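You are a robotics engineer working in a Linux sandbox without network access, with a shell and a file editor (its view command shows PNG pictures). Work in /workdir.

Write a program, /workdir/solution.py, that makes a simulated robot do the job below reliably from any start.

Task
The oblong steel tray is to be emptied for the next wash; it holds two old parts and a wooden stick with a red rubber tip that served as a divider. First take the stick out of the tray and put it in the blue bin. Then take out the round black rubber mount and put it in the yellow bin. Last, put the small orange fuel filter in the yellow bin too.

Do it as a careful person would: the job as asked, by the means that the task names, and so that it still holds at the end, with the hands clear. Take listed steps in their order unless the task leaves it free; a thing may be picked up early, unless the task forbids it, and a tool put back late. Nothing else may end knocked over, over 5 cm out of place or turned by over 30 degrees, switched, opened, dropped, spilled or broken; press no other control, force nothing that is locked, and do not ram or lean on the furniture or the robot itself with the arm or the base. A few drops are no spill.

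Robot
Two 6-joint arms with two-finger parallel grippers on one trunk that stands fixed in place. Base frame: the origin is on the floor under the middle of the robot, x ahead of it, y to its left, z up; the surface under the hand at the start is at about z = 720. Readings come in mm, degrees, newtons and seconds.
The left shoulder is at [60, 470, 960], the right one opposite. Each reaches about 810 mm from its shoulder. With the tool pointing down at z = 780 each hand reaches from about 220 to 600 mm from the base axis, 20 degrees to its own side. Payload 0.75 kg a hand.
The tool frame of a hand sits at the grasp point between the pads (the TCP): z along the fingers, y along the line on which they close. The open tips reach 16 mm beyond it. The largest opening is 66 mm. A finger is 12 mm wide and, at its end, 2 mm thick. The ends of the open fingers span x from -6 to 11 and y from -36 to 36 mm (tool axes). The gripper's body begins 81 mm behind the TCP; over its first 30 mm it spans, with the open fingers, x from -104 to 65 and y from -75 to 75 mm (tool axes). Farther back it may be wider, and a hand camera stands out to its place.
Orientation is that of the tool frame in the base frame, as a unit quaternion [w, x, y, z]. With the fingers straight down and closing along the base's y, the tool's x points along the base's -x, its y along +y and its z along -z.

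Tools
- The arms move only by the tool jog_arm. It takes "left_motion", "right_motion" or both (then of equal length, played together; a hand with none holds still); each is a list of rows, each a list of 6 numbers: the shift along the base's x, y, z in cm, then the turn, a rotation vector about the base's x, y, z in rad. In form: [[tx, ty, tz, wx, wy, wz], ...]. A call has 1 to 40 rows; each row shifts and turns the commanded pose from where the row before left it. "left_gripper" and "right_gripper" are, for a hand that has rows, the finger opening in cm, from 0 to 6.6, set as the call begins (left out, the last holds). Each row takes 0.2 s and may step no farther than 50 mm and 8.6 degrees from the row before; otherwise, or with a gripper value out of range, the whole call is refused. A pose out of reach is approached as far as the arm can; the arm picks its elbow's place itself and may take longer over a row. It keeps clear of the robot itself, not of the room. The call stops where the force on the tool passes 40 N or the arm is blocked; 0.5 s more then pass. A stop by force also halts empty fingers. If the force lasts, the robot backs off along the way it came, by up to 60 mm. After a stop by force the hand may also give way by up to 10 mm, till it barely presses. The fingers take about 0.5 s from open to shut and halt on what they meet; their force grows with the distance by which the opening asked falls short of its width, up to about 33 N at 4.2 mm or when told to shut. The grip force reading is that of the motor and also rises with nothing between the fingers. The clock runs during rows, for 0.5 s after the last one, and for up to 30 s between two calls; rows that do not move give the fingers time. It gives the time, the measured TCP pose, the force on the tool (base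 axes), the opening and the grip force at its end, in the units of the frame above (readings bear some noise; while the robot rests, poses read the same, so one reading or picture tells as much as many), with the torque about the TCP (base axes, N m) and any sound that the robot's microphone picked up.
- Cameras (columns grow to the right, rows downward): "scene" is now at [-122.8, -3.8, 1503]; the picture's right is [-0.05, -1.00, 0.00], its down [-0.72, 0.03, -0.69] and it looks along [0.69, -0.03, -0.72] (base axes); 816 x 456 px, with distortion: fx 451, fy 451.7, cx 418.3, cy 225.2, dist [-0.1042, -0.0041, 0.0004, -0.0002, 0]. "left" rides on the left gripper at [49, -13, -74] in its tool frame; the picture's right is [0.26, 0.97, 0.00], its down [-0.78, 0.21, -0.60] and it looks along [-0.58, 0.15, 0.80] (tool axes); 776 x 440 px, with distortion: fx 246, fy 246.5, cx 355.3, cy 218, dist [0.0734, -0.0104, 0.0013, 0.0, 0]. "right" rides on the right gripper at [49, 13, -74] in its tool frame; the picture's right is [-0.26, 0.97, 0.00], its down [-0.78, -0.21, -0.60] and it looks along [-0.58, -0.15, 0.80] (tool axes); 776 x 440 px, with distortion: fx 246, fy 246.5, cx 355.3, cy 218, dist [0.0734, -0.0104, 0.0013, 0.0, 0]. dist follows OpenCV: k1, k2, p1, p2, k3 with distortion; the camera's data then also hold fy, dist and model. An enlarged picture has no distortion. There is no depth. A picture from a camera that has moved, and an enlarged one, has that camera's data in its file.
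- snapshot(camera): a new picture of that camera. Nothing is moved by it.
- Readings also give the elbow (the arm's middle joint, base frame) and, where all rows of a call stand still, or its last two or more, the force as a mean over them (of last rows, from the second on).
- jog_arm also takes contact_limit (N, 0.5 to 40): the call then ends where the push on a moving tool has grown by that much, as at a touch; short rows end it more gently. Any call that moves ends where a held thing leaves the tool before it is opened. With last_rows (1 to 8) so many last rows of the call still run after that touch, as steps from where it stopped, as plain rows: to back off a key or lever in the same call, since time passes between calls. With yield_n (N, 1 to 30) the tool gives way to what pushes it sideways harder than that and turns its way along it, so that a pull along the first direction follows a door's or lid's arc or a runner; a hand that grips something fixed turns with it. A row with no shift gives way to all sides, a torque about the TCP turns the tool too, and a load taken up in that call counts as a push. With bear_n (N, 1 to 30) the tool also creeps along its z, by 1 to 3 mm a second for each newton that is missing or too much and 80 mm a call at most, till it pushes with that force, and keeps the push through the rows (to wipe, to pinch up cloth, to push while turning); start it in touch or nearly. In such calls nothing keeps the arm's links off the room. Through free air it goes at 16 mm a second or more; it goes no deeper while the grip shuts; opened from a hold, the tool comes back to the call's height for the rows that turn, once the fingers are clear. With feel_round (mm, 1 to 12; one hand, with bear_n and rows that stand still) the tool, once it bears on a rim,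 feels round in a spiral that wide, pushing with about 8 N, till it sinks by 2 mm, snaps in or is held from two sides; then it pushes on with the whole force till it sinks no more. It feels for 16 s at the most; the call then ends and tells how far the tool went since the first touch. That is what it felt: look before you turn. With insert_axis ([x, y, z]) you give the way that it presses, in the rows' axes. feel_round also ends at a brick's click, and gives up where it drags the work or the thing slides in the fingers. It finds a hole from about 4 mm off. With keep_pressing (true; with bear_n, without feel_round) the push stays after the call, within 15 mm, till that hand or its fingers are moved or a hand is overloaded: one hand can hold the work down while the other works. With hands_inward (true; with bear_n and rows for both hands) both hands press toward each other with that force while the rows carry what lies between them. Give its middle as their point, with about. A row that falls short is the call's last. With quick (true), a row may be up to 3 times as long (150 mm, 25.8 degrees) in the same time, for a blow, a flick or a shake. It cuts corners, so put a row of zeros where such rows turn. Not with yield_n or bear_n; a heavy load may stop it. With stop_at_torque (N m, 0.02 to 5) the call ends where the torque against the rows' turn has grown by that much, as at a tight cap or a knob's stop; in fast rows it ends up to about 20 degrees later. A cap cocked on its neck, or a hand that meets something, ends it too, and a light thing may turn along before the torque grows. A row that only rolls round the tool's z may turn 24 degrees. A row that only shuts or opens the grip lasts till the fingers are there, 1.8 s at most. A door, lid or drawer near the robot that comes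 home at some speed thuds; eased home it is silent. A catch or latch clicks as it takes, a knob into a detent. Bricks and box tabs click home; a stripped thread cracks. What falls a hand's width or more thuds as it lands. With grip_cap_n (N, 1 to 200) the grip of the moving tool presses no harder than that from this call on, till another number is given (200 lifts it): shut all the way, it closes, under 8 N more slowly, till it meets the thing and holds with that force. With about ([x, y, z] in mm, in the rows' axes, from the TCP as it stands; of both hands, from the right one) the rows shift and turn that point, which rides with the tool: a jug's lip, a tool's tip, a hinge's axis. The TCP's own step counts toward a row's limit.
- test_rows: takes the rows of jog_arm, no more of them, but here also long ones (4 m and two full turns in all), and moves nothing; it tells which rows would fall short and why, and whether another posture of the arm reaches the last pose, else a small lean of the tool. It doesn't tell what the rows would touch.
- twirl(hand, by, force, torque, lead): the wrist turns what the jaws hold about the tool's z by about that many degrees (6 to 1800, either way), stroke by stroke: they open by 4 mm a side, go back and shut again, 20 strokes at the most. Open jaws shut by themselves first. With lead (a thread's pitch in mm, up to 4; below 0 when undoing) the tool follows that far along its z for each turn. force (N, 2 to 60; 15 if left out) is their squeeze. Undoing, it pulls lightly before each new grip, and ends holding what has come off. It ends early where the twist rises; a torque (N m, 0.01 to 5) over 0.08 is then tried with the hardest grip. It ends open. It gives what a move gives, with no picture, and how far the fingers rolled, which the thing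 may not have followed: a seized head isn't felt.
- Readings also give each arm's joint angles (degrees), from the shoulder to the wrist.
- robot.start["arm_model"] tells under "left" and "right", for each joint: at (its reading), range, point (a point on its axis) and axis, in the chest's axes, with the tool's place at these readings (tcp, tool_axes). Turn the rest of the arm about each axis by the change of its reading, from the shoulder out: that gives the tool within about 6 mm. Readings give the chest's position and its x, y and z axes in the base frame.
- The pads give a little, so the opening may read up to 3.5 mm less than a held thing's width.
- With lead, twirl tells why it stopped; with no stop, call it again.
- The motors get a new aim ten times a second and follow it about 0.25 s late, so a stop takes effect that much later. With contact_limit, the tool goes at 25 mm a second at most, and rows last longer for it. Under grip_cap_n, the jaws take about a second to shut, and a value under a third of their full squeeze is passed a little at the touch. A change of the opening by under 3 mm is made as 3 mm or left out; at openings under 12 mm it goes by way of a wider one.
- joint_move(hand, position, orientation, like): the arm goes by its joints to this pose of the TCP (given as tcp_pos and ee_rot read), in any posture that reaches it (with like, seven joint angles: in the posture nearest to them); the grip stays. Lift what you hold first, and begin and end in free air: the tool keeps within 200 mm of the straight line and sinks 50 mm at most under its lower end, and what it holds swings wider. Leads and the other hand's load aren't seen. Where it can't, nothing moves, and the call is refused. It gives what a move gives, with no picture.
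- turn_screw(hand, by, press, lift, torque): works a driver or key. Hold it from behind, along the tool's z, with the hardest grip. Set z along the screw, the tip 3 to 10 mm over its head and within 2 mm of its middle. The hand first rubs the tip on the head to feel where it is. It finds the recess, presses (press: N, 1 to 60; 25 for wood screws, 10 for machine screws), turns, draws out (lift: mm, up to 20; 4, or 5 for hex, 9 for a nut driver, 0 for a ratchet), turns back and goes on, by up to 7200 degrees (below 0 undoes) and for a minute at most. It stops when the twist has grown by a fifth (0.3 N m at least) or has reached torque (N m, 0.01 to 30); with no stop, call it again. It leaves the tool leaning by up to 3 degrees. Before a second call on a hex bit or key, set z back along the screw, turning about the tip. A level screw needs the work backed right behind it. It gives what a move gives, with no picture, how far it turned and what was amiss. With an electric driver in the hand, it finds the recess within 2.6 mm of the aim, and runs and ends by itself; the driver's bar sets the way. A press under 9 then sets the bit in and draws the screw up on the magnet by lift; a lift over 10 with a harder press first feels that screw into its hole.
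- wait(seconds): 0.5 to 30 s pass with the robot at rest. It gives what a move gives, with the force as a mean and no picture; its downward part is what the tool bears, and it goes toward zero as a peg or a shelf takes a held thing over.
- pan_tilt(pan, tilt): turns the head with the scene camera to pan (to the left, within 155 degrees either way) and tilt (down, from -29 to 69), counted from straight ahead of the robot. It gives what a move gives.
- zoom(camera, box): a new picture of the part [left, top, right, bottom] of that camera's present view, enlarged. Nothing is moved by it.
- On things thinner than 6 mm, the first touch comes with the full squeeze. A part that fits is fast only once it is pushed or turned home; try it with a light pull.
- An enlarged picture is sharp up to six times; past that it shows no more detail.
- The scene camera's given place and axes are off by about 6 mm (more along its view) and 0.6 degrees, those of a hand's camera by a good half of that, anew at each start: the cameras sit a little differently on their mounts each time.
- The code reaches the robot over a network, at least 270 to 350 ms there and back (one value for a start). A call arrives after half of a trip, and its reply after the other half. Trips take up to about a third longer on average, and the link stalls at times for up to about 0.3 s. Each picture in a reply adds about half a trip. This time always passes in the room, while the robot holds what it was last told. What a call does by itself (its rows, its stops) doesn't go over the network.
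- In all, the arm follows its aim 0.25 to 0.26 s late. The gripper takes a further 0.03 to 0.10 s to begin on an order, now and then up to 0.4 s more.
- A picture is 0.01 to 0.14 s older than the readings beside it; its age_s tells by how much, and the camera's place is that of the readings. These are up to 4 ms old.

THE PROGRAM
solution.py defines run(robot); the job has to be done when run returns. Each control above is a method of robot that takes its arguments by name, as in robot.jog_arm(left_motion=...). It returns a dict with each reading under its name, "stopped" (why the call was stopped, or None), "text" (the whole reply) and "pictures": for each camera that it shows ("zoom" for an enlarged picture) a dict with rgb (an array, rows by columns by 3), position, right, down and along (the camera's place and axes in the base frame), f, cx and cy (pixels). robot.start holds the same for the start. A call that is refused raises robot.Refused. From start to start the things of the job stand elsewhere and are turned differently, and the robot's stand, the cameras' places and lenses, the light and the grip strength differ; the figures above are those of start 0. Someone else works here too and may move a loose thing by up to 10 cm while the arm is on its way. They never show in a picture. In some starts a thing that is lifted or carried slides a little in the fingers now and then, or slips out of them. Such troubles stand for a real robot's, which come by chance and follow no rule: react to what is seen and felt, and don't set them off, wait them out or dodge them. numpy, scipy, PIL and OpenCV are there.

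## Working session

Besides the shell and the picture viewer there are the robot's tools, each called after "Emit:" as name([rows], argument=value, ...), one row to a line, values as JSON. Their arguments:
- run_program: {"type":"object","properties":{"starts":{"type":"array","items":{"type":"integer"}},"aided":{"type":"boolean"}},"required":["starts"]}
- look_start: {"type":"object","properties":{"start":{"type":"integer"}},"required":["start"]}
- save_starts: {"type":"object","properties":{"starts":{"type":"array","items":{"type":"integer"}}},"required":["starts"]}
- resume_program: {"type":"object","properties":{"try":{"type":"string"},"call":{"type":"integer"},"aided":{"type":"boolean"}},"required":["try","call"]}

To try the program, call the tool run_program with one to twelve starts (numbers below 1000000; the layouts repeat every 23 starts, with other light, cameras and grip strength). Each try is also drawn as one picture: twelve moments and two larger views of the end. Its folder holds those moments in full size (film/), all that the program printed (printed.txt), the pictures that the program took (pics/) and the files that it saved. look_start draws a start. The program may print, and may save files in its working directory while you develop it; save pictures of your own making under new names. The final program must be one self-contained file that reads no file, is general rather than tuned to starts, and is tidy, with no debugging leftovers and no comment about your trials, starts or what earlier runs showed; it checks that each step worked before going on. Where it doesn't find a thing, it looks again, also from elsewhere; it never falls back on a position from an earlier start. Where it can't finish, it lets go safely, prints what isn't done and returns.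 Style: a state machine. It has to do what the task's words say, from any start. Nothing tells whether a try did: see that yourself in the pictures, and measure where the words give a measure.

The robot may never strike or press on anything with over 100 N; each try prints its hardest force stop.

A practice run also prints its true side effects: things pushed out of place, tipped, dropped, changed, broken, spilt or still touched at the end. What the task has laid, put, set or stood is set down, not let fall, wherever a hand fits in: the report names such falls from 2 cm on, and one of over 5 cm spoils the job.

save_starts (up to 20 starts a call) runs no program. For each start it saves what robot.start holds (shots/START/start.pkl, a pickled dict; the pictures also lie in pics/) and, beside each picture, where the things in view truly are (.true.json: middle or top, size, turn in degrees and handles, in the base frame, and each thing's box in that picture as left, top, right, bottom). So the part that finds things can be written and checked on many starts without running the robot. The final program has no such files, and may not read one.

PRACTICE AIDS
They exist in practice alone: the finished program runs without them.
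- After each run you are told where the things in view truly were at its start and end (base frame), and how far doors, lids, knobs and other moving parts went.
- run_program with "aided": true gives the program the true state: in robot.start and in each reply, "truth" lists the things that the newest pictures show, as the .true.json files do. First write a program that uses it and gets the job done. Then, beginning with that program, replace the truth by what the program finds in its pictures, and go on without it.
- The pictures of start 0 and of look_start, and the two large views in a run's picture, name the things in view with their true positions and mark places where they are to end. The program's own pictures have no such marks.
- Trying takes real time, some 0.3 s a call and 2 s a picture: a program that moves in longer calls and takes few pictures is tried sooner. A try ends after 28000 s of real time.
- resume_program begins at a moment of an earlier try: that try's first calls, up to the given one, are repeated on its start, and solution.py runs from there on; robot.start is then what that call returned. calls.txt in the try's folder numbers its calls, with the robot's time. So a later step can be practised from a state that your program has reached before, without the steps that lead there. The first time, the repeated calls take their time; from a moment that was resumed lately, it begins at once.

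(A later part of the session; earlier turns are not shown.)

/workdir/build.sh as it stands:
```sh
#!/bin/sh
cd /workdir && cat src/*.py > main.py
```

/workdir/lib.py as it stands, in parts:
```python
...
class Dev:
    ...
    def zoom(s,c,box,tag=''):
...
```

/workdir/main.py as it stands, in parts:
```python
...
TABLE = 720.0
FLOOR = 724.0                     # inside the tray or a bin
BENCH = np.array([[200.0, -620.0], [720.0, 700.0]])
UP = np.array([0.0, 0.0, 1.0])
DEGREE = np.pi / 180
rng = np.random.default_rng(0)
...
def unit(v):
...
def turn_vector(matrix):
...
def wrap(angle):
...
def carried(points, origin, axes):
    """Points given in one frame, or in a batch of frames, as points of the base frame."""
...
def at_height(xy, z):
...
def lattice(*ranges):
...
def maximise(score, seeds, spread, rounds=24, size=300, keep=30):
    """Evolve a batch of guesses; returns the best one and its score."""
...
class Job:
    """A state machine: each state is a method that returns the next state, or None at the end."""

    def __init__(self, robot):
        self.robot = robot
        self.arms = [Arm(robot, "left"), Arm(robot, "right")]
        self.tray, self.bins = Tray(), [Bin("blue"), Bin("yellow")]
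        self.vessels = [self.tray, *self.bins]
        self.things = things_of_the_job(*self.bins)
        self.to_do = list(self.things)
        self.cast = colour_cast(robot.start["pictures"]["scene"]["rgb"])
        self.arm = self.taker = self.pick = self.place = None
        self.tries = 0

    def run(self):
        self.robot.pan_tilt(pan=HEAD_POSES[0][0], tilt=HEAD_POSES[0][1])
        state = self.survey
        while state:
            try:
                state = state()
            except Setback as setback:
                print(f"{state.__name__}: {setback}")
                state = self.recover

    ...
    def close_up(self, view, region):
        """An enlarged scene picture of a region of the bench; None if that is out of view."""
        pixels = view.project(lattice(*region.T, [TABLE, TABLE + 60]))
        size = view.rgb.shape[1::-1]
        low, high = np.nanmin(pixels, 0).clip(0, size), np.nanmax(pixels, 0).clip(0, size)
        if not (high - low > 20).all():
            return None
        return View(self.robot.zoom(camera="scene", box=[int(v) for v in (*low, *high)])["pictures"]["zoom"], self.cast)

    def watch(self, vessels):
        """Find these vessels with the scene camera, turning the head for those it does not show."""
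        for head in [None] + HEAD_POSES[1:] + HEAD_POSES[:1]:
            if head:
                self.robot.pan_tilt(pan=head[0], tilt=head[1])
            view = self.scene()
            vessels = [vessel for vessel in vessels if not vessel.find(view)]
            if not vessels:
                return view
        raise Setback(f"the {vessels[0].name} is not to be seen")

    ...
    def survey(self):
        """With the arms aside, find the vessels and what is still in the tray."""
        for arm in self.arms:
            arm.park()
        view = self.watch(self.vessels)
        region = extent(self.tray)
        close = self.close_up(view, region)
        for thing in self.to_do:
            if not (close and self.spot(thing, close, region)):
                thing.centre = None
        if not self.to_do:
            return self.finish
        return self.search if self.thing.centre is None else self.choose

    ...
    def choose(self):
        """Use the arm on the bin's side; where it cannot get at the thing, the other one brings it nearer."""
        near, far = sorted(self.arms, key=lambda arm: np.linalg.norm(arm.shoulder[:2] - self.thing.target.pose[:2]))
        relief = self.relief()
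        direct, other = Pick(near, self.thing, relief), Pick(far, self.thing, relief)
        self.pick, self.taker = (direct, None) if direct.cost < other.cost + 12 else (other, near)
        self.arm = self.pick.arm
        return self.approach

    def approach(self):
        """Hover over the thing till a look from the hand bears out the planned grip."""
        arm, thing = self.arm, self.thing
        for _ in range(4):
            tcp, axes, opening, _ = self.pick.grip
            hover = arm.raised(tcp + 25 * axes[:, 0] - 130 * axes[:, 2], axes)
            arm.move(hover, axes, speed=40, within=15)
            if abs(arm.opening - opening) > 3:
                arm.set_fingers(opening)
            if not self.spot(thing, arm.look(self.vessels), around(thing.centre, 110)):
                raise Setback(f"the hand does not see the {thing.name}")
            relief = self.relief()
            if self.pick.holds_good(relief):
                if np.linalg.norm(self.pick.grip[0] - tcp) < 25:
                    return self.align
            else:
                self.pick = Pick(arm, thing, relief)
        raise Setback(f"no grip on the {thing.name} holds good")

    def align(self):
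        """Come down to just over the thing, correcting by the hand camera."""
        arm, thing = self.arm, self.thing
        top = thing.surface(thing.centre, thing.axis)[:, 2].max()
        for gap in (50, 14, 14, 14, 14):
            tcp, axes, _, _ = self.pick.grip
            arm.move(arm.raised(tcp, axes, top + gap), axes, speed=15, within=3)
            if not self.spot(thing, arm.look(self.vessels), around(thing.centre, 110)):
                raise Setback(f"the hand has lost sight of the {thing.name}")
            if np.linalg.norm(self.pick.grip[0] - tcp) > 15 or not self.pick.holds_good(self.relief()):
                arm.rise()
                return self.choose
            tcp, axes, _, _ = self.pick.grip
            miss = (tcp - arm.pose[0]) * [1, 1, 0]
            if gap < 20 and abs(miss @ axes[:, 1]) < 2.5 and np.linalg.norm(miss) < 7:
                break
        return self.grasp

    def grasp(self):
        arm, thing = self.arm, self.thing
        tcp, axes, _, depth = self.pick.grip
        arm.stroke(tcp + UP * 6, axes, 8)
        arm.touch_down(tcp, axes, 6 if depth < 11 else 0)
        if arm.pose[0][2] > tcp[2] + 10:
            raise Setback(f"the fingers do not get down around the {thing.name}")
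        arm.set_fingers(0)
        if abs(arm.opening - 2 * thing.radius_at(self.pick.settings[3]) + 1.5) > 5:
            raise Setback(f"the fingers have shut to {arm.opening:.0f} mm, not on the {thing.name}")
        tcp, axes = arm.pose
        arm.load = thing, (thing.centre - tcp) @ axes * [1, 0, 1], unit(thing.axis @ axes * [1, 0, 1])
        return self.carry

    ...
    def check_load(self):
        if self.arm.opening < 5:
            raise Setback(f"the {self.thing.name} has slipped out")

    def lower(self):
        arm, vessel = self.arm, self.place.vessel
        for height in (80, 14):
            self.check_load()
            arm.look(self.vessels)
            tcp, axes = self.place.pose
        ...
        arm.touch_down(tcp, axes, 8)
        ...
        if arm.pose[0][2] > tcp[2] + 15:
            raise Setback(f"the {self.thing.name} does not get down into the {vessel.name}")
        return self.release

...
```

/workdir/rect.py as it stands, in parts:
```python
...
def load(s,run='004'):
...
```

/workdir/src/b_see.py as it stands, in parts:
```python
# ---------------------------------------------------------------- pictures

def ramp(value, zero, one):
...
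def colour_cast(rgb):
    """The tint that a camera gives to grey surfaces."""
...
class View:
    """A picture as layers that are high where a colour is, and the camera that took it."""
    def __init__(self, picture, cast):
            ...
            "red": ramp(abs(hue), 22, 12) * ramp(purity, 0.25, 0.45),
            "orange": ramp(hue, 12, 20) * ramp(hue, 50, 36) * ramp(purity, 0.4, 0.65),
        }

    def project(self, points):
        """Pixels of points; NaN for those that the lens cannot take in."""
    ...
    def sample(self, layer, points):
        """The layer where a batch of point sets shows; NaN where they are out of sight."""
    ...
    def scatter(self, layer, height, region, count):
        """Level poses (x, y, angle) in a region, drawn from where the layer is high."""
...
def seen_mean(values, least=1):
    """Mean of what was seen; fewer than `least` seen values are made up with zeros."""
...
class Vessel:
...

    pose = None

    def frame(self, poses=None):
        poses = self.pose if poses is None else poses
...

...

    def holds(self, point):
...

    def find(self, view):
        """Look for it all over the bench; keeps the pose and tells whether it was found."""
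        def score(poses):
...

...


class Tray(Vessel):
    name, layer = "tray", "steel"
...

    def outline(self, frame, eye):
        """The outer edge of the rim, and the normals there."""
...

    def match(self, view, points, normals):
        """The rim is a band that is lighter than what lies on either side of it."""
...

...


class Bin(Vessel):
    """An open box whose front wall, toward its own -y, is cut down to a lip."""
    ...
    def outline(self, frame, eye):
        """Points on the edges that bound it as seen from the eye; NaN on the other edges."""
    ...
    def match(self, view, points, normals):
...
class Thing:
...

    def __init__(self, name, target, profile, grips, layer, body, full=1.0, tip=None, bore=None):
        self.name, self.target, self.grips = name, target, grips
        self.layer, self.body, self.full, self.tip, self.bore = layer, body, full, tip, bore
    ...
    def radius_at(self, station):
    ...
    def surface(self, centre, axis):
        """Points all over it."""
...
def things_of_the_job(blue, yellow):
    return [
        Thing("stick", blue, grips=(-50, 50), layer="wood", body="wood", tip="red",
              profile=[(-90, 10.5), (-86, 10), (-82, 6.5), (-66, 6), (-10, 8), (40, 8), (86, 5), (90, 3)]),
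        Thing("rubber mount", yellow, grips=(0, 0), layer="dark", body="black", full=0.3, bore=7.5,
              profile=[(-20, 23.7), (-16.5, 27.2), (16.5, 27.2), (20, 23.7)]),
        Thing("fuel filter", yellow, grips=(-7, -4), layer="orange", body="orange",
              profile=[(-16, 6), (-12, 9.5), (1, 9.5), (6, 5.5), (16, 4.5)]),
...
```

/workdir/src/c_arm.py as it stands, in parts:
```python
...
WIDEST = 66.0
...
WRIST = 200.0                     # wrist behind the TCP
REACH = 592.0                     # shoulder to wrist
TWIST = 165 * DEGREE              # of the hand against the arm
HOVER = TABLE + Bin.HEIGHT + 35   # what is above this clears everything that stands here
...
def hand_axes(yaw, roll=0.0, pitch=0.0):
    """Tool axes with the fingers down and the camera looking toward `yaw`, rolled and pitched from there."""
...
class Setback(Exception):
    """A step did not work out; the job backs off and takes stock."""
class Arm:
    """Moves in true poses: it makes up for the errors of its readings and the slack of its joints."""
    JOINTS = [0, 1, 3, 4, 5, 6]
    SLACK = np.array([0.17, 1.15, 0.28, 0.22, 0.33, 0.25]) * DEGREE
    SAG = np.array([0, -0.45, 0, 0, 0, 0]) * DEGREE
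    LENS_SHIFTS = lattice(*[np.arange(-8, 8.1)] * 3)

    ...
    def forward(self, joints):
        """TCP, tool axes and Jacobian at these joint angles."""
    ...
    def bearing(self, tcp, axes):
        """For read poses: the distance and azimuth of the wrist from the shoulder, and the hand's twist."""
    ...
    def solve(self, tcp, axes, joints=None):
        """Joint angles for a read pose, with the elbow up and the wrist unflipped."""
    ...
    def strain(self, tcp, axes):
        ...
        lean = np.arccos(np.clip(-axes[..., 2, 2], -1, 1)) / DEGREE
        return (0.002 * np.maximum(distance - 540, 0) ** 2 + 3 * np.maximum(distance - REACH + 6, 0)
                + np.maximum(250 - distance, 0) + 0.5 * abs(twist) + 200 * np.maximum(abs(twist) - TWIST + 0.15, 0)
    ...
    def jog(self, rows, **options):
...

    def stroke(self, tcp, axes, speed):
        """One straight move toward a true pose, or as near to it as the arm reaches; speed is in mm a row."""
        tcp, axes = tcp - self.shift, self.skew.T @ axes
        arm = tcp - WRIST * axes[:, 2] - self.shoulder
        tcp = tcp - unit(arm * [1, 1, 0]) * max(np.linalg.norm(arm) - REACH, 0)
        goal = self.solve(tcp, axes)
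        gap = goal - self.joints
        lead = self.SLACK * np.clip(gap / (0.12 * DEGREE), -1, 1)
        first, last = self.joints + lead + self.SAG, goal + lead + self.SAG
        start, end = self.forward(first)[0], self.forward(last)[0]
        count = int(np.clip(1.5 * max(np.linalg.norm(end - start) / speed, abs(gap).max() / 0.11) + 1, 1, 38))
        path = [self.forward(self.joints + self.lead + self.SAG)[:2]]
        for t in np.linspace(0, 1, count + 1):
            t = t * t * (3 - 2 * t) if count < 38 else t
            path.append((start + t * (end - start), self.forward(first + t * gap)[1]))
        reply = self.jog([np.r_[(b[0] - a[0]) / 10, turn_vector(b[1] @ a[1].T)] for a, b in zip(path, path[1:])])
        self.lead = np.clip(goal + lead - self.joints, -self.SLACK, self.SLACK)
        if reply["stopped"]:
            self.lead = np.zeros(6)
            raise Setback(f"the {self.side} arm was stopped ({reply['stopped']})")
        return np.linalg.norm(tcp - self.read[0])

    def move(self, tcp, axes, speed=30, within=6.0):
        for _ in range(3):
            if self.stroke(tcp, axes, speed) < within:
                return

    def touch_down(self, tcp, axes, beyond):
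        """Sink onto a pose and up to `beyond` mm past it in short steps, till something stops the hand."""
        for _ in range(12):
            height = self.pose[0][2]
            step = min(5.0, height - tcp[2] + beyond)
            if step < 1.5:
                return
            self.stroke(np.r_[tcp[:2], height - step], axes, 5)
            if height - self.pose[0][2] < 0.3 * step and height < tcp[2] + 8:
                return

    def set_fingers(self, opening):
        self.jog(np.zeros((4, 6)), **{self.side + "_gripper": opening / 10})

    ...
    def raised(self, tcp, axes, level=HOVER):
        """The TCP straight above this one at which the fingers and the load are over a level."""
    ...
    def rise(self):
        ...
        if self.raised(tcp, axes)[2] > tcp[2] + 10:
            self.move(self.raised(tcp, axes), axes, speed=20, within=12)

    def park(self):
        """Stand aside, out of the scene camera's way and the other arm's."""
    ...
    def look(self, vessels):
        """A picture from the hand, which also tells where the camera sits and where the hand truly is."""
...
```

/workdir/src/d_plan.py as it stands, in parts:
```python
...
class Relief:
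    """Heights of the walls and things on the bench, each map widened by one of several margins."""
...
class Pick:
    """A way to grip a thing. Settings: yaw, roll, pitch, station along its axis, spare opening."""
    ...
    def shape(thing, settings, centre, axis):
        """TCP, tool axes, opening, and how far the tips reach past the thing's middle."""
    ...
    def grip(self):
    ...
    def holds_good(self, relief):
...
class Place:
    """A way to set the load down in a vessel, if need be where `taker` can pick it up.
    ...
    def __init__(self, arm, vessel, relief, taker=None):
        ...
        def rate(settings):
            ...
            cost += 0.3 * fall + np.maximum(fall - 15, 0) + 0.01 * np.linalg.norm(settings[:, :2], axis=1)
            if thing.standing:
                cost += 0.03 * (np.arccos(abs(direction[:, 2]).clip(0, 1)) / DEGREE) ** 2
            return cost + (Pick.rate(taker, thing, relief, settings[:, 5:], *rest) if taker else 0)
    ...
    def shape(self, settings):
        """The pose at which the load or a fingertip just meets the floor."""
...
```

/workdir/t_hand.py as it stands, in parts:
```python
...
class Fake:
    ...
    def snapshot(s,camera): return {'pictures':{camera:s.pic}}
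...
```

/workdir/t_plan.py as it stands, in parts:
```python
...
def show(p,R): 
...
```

```bash
cd /workdir && python3 - <<'E'
p='/workdir/src/c_arm.py'; s=open(p).read()
s=s.replace("REACH = 592.0                     # shoulder to wrist","REACH = 580.0                     # shoulder to wrist, with the elbow still bent")
s=s.replace("SLACK = np.array([0.17, 1.15, 0.28, 0.22, 0.33, 0.25]) * DEGREE\n    SAG = np.array([0, -0.45, 0, 0, 0, 0]) * DEGREE\n","SLACK = np.array([0.17, 1.15, 0.35, 0.2, 0.28, 0.22]) * DEGREE\n")
s=s.replace("0.002 * np.maximum(distance - 540, 0) ** 2 + 3 * np.maximum(distance - REACH + 6, 0)","0.002 * np.maximum(distance - 530, 0) ** 2 + 2 * np.maximum(distance - REACH + 6, 0)")
a=s.index("    def stroke("); b=s.index("    def set_fingers(")
s=s[:a]+'''    def stroke(self, tcp, axes, speed):
        """One straight move toward a true pose, as far as the arm reaches; returns what is left of the way.

        The speed is in mm a row. The first row only takes up the slack of the joints that turn back.
        """
        tcp, axes = tcp - self.shift, self.skew.T @ axes
        arm = tcp - WRIST * axes[:, 2] - self.shoulder
        tcp = tcp - unit(arm * [1, 1, 0]) * max(np.linalg.norm(arm) - REACH, 0)
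        before = self.joints
        gap = self.solve(tcp, axes) - before
        lead = self.SLACK * np.clip(gap / (0.12 * DEGREE), -1, 1)
        start, end = self.forward(before + lead)[0], self.forward(before + lead + gap)[0]
        count = int(min(1.5 * max(np.linalg.norm(end - start) / speed, abs(gap).max() / 0.11) + 1, 39))
        path = [self.forward(before + self.lead)[:2]]
        for t in np.linspace(0, 1, count + 1):
            t = t * t * (3 - 2 * t) if count < 39 else t
            path.append((start + t * (end - start), self.forward(before + lead + t * gap)[1]))
        reply = self.jog([np.r_[(b[0] - a[0]) / 10, turn_vector(b[1] @ a[1].T)] for a, b in zip(path, path[1:])])
        moved = self.joints - before
        self.lead = np.where(abs(moved) > 0.3 * DEGREE, np.sign(moved) * self.SLACK,
                             np.clip(lead + gap - moved, -self.SLACK, self.SLACK))
        if reply["stopped"]:
            self.lead = np.zeros(6)
            # On a stretched arm the joints' friction alone can read as a hard push.
            friction = "force" in reply["stopped"] and self.bearing(*self.read)[0] > 550 and end[2] > start[2] - 5
            if not friction:
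                raise Setback(f"the {self.side} arm {reply['stopped']}")
        return tcp - self.read[0]

    def move(self, tcp, axes, speed=30, within=6.0):
        """Stroke toward a pose till the hand is that near to it across, and 10 mm in height."""
        for _ in range(4):
            left = self.stroke(tcp, axes, speed)
            if abs(left[2]) < 10:
                if np.linalg.norm(left[:2]) < within:
                    return
                tcp = np.r_[tcp[:2], self.pose[0][2]]
        if np.linalg.norm(left) > 30:
            raise Setback(f"the {self.side} arm does not get where it is sent")

    def touch_down(self, tcp, axes):
        """Sink toward a pose in short steps, till the hand is there or stays behind, and then ease off."""
        behind = 0.0
        for _ in range(20):
            height = self.pose[0][2]
            step = min(5.0, height - tcp[2])
            if step < 1.5 or behind > 6.5:
                break
            self.stroke(np.r_[tcp[:2], height - step], axes, 5)
            sunk = height - self.pose[0][2]
            behind = behind + step - sunk if sunk < 0.5 * step else 0.0
        if behind > 3:
            self.stroke(*self.pose, 5)

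'''+s[b:]
s=s.replace("self.move(self.raised(tcp, axes), axes, speed=20, within=12)","self.move(self.raised(tcp, axes), axes, speed=20, within=15)")
open(p,'w').write(s)

p='/workdir/src/b_see.py'; s=open(p).read()
a=s.index("    def find(self, view):\n        \"\"\"Look for it all over"); b=s.index("class Tray(")
s=s[:a]+'''    def region(self):
        corners = carried(lattice([-1, 1], [-1, 1], [0]) * [*self.HALF, 0], *self.frame())[:, :2]
        return np.array([corners.min(0), corners.max(0)])

    def differs_from(self, pose):
        change = self.pose - pose
        return np.linalg.norm(change[:2]) > 10 or abs(wrap(2 * change[2])) / 2 > 5 * DEGREE

    def find(self, view):
        """Look for it all over the bench; tells whether it was found. The best fit of each place is kept."""
        def score(poses):
            frame = self.frame(poses)
            points, normals = self.outline(frame, view.eye)
            drawn = np.isfinite(points[..., 0]).sum(-1)
            inside = view.sample(self.layer, carried(self.INSIDE, *frame))
            return np.nansum(self.match(view, points, normals), -1) / drawn + 0.3 * seen_mean(inside, 10)

        known = self.pose is not None
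        seeds = view.scatter(self.layer, TABLE + self.HEIGHT / 2, BENCH, 5000)
        if known:
            seeds[0] = self.pose
        rough = maximise(score, seeds, [20, 20, 0.3])[0]
        spread = np.array([12, 12, 0.06])
        fits = [maximise(score, rough + UP * flip + rng.normal(size=(1000, 3)) * spread, spread / 2, rounds=14)
                for flip in np.arange(4) * np.pi]
        pose, mark = max(fits, key=lambda fit: fit[1] + (0.05 * np.cos(fit[0][2] - self.pose[2]) if known else 0))
        if mark > 0.6 and (not known or mark > self.mark or self.differs_from(pose)):
            self.pose, self.mark = pose, mark
        return mark > 0.6


'''+s[b:]
s=s.replace("    pose = None\n\n    def frame","    pose, mark = None, 0.0\n\n    def frame")
s=s.replace("def __init__(self, name, target, profile, grips, layer, body, full=1.0, tip=None, bore=None):\n        self.name, self.target, self.grips = name, target, grips","def __init__(self, name, target, profile, grips, layer, body, sure, full=1.0, tip=None, bore=None):\n        self.name, self.target, self.grips, self.sure = name, target, grips, sure")
s=s.replace('body="wood", tip="red",','body="wood", tip="red", sure=0.7,').replace('full=0.3, bore=7.5,','full=0.3, bore=7.5, sure=0.7,').replace('layer="orange", body="orange",','layer="orange", body="orange", sure=0.55,')
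s=s.replace("profile=[(-20, 23.7), (-16.5, 27.2), (16.5, 27.2), (20, 23.7)]","profile=[(-20, 23.5), (-16.5, 27), (16.5, 27), (20, 23.5)]")
s=s.replace('ramp(hue, 50, 36) * ramp(purity, 0.4, 0.65)','ramp(hue, 50, 36) * ramp(purity, 0.3, 0.58)')
open(p,'w').write(s)

p='/workdir/src/d_plan.py'; s=open(p).read()
s=s.replace("""            if thing.standing:
                cost += 0.03""","""            cost += 0.6 * abs(arm.bearing(tcp, axes)[2] - arm.bearing(*arm.pose)[2])
            if thing.standing:
                cost += 0.03""")
open(p,'w').write(s)
E
cat > src/e_job.py <<'E'
# ---------------------------------------------------------------- the job

HEAD_POSES = [(3, 55), (25, 50), (-20, 50), (3, 40), (3, 67)]
SETBACKS_ALLOWED = 10             # for each thing
HOPELESS = 70                     # cost of a plan that runs the hand into something


def around(point, distance):
    return point[:2] + np.array([[-distance], [distance]])


class Job:
    """A state machine: each state is a method that returns the next state, or None at the end.

    survey -> choose -> approach -> align -> grasp -> carry -> lower -> release -> verify -> survey
    A thing that is not where it should be leads to search and scout, a Setback to recover.
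    """

    def __init__(self, robot):
        self.robot = robot
        self.arms = [Arm(robot, "left"), Arm(robot, "right")]
        self.tray, self.bins = Tray(), [Bin("blue"), Bin("yellow")]
        self.vessels = [self.tray, *self.bins]
        self.things = things_of_the_job(*self.bins)
        self.to_do = list(self.things)
        self.cast = colour_cast(robot.start["pictures"]["scene"]["rgb"])
        self.arm = self.arms[0]
        self.taker = self.pick = self.place = None
        self.setbacks = 0

    def run(self):
        self.robot.pan_tilt(pan=HEAD_POSES[0][0], tilt=HEAD_POSES[0][1])
        state = self.survey
        while state:
            try:
                state = state()
            except Setback as setback:
                print(f"{state.__name__}: {setback}")
                self.setbacks += 1
                state = self.recover if self.setbacks <= SETBACKS_ALLOWED else self.give_up

    @property
    def thing(self):
        return self.to_do[0]

    def relief(self):
        return Relief(self.vessels, [t for t in self.things if t is not self.thing and t.centre is not None])

    def nearest_arms(self, point):
        return sorted(self.arms, key=lambda arm: np.linalg.norm(arm.shoulder[:2] - point[:2]))

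    # ---- looking

    def scene(self):
        return View(self.robot.snapshot(camera="scene")["pictures"]["scene"], self.cast)

    def close_up(self, view, region):
        """An enlarged scene picture of a region of the bench; None if that is out of view."""
        pixels = np.nan_to_num(view.project(lattice(*region.T, [TABLE, TABLE + 60])))
        size = view.rgb.shape[1::-1]
        low, high = pixels.min(0).clip(0, size), pixels.max(0).clip(0, size)
        if not (high - low > 40).all():
            return None
        return View(self.robot.zoom(camera="scene", box=[int(v) for v in (*low, *high)])["pictures"]["zoom"], self.cast)

    def watch(self, vessels):
        """Find these vessels with the scene camera, turning the head for those it does not show."""
        contents = [(t, t.target.frame()) for t in self.things if t not in self.to_do]
        for head in [None] + HEAD_POSES[1:] + HEAD_POSES[:1]:
            if head:
                self.robot.pan_tilt(pan=head[0], tilt=head[1])
            view = self.scene()
            vessels = [vessel for vessel in vessels if not vessel.find(view)]
            if not vessels:
                break
        else:
            raise Setback(f"the {vessels[0].name} is not to be seen")
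        for thing, (origin, axes) in contents:
            thing.centre = carried((thing.centre - origin) @ axes, *thing.target.frame())[0]
        return view

    @staticmethod
    def spot(thing, view, region, margin=0.0):
        """Look for a thing in a region of a picture; keeps its place and tells whether it was found."""
        mark, centre, axis = thing.find(view, region)
        if mark > thing.sure + margin:
            thing.centre, thing.axis = centre, axis
        return mark > thing.sure + margin

    def look_at_thing(self):
        if not self.spot(self.thing, self.arm.look(self.vessels), around(self.thing.centre, 110)):
            raise Setback(f"the hand does not see the {self.thing.name}")

    def check_load(self):
        if self.arm.opening < 4:
            raise Setback(f"the {self.thing.name} has slipped out")

    def stays_put(self, vessel):
        pose = vessel.pose
        self.watch([vessel])
        return not vessel.differs_from(pose)

    # ---- states

    def survey(self):
        """With the arms aside, find the vessels and what is still in the tray."""
        for arm in self.arms:
            arm.park()
        if not self.to_do:
            print("Done: the stick is in the blue bin, the mount and the filter are in the yellow bin.")
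            return None
        close = self.close_up(self.watch(self.vessels), self.tray.region())
        for thing in self.to_do:
            if not (close and self.spot(thing, close, self.tray.region())):
                thing.centre = None
        return self.search if self.thing.centre is None else self.choose

    def search(self):
        """Look over the whole bench from the head."""
        view, fits = self.scene(), []
        for middle in lattice(np.linspace(*BENCH[:, 0], 5)[1::2], np.linspace(*BENCH[:, 1], 7)[1::2]):
            region = middle + np.outer([-1, 1], np.ptp(BENCH, axis=0) / [4, 6])
            close = self.close_up(view, region + [[-60], [60]])
            if close:
                fits.append(self.thing.find(close, region))
        mark, centre, axis = max(fits, key=lambda fit: fit[0], default=(0, None, None))
        if mark < self.thing.sure + 0.1:
            return self.scout
        self.thing.centre, self.thing.axis = centre, axis
        return self.choose

    def scout(self):
        """Look into and behind the vessels from the hands."""
        for vessel in (self.thing.target, self.tray):
            middle = at_height(vessel.pose[:2], TABLE + 220)
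            for step in ([0, 0, 0], [140, 0, 0], [60, 130, 0], [60, -130, 0], [-120, 0, 0]):
                self.arm, other = self.nearest_arms(middle + step)
                other.park()
                outward = unit((middle + step - self.arm.shoulder) * [1, 1, 0])
                self.arm.move(middle + step - 20 * outward, hand_axes(np.arctan2(*outward[1::-1])), within=20)
                if self.spot(self.thing, self.arm.look(self.vessels), around(middle + step, 160), 0.05):
                    return self.choose
        raise Setback(f"the {self.thing.name} is nowhere to be seen")

    def choose(self):
        """Use the arm on the bin's side; where it cannot get at the thing, the other one brings it nearer."""
        if self.thing.target.holds(self.thing.centre):
            print(f"The {self.thing.name} is in the {self.thing.target.name}.")
            self.to_do.pop(0)
            self.setbacks = 0
            return self.survey
        near, far = self.nearest_arms(self.thing.target.pose)
        relief = self.relief()
        direct, other = Pick(near, self.thing, relief), Pick(far, self.thing, relief)
        self.pick, self.taker = (direct, None) if direct.cost < other.cost + 14 else (other, near)
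        if self.pick.cost > HOPELESS:
            raise Setback(f"no hand gets at the {self.thing.name}")
        self.arm = self.pick.arm
        (far if self.arm is near else near).park()
        return self.approach

    def approach(self):
        """Hover over the thing till a look from the hand bears out the planned grip."""
        arm = self.arm
        for _ in range(4):
            tcp, axes, opening, _ = self.pick.grip
            arm.move(arm.raised(tcp + 25 * axes[:, 0] - 130 * axes[:, 2], axes), axes, speed=40, within=15)
            if abs(arm.opening - opening) > 3:
                arm.set_fingers(opening)
            self.look_at_thing()
            relief = self.relief()
            if not self.pick.holds_good(relief):
                self.pick = Pick(arm, self.thing, relief)
            elif np.linalg.norm(self.pick.grip[0] - tcp) < 25 and self.pick.cost < HOPELESS:
                return self.align
        raise Setback(f"no grip on the {self.thing.name} holds good")

    def align(self):
        """Come down to just over the thing, correcting by the hand camera."""
        arm = self.arm
        top = self.thing.surface(self.thing.centre, self.thing.axis)[:, 2].max()
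        for gap in (55, 16, 16, 16, 16):
            tcp, axes, _, _ = self.pick.grip
            arm.move(arm.raised(tcp, axes, top + gap), axes, speed=15, within=3 if gap < 20 else 8)
            self.look_at_thing()
            if np.linalg.norm(self.pick.grip[0] - tcp) > 15 or not self.pick.holds_good(self.relief()):
                raise Setback(f"the {self.thing.name} is no longer where it was")
            tcp, axes, _, _ = self.pick.grip
            miss = (tcp - arm.pose[0]) * [1, 1, 0]
            if gap < 20 and abs(miss @ axes[:, 1]) < 2.5 and np.linalg.norm(miss) < 7:
                break
        return self.grasp

    def grasp(self):
        arm, thing = self.arm, self.thing
        tcp, axes, _, depth = self.pick.grip
        arm.stroke(tcp + UP * 8, axes, 8)
        arm.touch_down(tcp - UP * (5 if depth < 11 else 0), axes)
        if arm.pose[0][2] > tcp[2] + 10:
            raise Setback(f"the fingers do not get down around the {thing.name}")
        arm.set_fingers(0)
        if abs(arm.opening + 2 - 2 * thing.radius_at(self.pick.settings[3])) > 5:
            raise Setback(f"the fingers have shut to {arm.opening:.0f} mm, not on the {thing.name}")
        tcp, axes = arm.pose
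        arm.load = thing, (thing.centre - tcp) @ axes * [1, 0, 1], unit(thing.axis @ axes * [1, 0, 1])
        return self.carry

    def carry(self):
        """Lift the load and bring it over its place."""
        arm = self.arm
        arm.rise()
        self.check_load()
        self.place = Place(arm, self.tray if self.taker else self.thing.target, self.relief(), self.taker)
        if self.place.cost > HOPELESS * (2 if self.taker else 1):
            self.watch([self.place.vessel])
            raise Setback(f"there is no way into the {self.place.vessel.name}")
        tcp, axes = self.place.pose
        arm.move(arm.raised(tcp, axes), axes, speed=25, within=10)
        return self.lower

    def lower(self):
        """Go down in stages, making sure before each that the load is held and the vessel has not been moved."""
        arm, vessel = self.arm, self.place.vessel
        for level in (TABLE + vessel.HEIGHT + 12, FLOOR + 60, FLOOR + 14):
            tcp, axes = self.place.pose
            if arm.raised(tcp, axes, level)[2] > arm.pose[0][2] - 8:
                continue
            self.check_load()
            if not self.stays_put(vessel):
                raise Setback(f"the {vessel.name} has been moved")
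            arm.look(self.vessels)
            tcp, axes = self.place.pose
            if np.linalg.norm((tcp - arm.pose[0])[:2]) > 10:
                arm.move(np.r_[tcp[:2], arm.pose[0][2]], axes, speed=15, within=8)
            arm.move(arm.raised(tcp, axes, level), axes, speed=12, within=8)
        arm.touch_down(tcp - UP * 10, axes)
        self.check_load()
        if arm.pose[0][2] > tcp[2] + 15:
            raise Setback(f"the {self.thing.name} does not get down into the {vessel.name}")
        return self.release

    def release(self):
        arm, thing = self.arm, self.thing
        tcp, axes = arm.pose
        thing.centre, arm.load = tcp + axes @ arm.load[1], None
        arm.set_fingers(self.place.opening)
        arm.stroke(tcp + UP * 45, axes, 10)
        arm.rise()
        return self.survey if self.taker else self.verify

    def verify(self):
        """See from the hand where the thing has come to lie."""
        arm, thing = self.arm, self.thing
        arm.set_fingers(WIDEST)
        tcp, axes = arm.pose
        heading = np.arctan2(-axes[1, 0], -axes[0, 0])
        arm.move(at_height(thing.centre[:2], HOVER + 40) + 20 * hand_axes(heading)[:, 0], hand_axes(heading), within=20)
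        return self.choose if self.spot(thing, arm.look(self.vessels), thing.target.region()) else self.scout

    def recover(self):
        """Back off upward; carry on with a load that is still held, or else start over."""
        arm = self.arm
        if arm.load and arm.opening >= 4:
            return self.carry
        arm.load = None
        if self.pick and arm.opening < self.pick.grip[2] - 3:
            arm.set_fingers(self.pick.grip[2])
        arm.rise()
        return self.survey

    def give_up(self):
        """Set down in the tray whatever is held, clear the hands and tell what is left."""
        arm = self.arm
        try:
            if arm.load and arm.opening >= 4:
                arm.rise()
                tcp, axes = Place(arm, self.tray, self.relief()).pose
                arm.move(arm.raised(tcp, axes), axes)
                arm.move(tcp + UP * 20, axes, speed=12)
                arm.touch_down(tcp - UP * 10, axes)
            arm.load = None
            arm.set_fingers(min(arm.opening + 16, WIDEST))
            arm.park()
        except Setback as setback:
            print(f"give_up: {setback}")
        for thing in self.to_do:
            print(f"Not done: the {thing.name} is not in the {thing.target.name}.")


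def run(robot):
    Job(robot).run()
E
./build.sh; cat > summ.py <<'E'
import sys,re,glob
for d in sorted(glob.glob(f'runs/{sys.argv[1]}_start*'),key=lambda d:int(d.split('start')[1])):
    L=open(d+'/log.txt').read().split('\n'); print(d)
    for l in L:
        if re.search(sys.argv[2] if len(sys.argv)>2 else 'SETBACK|!!|Error|SEARCH|SCOUT',l): print('  ',l[:190])
E
```

```text
(no output)
```

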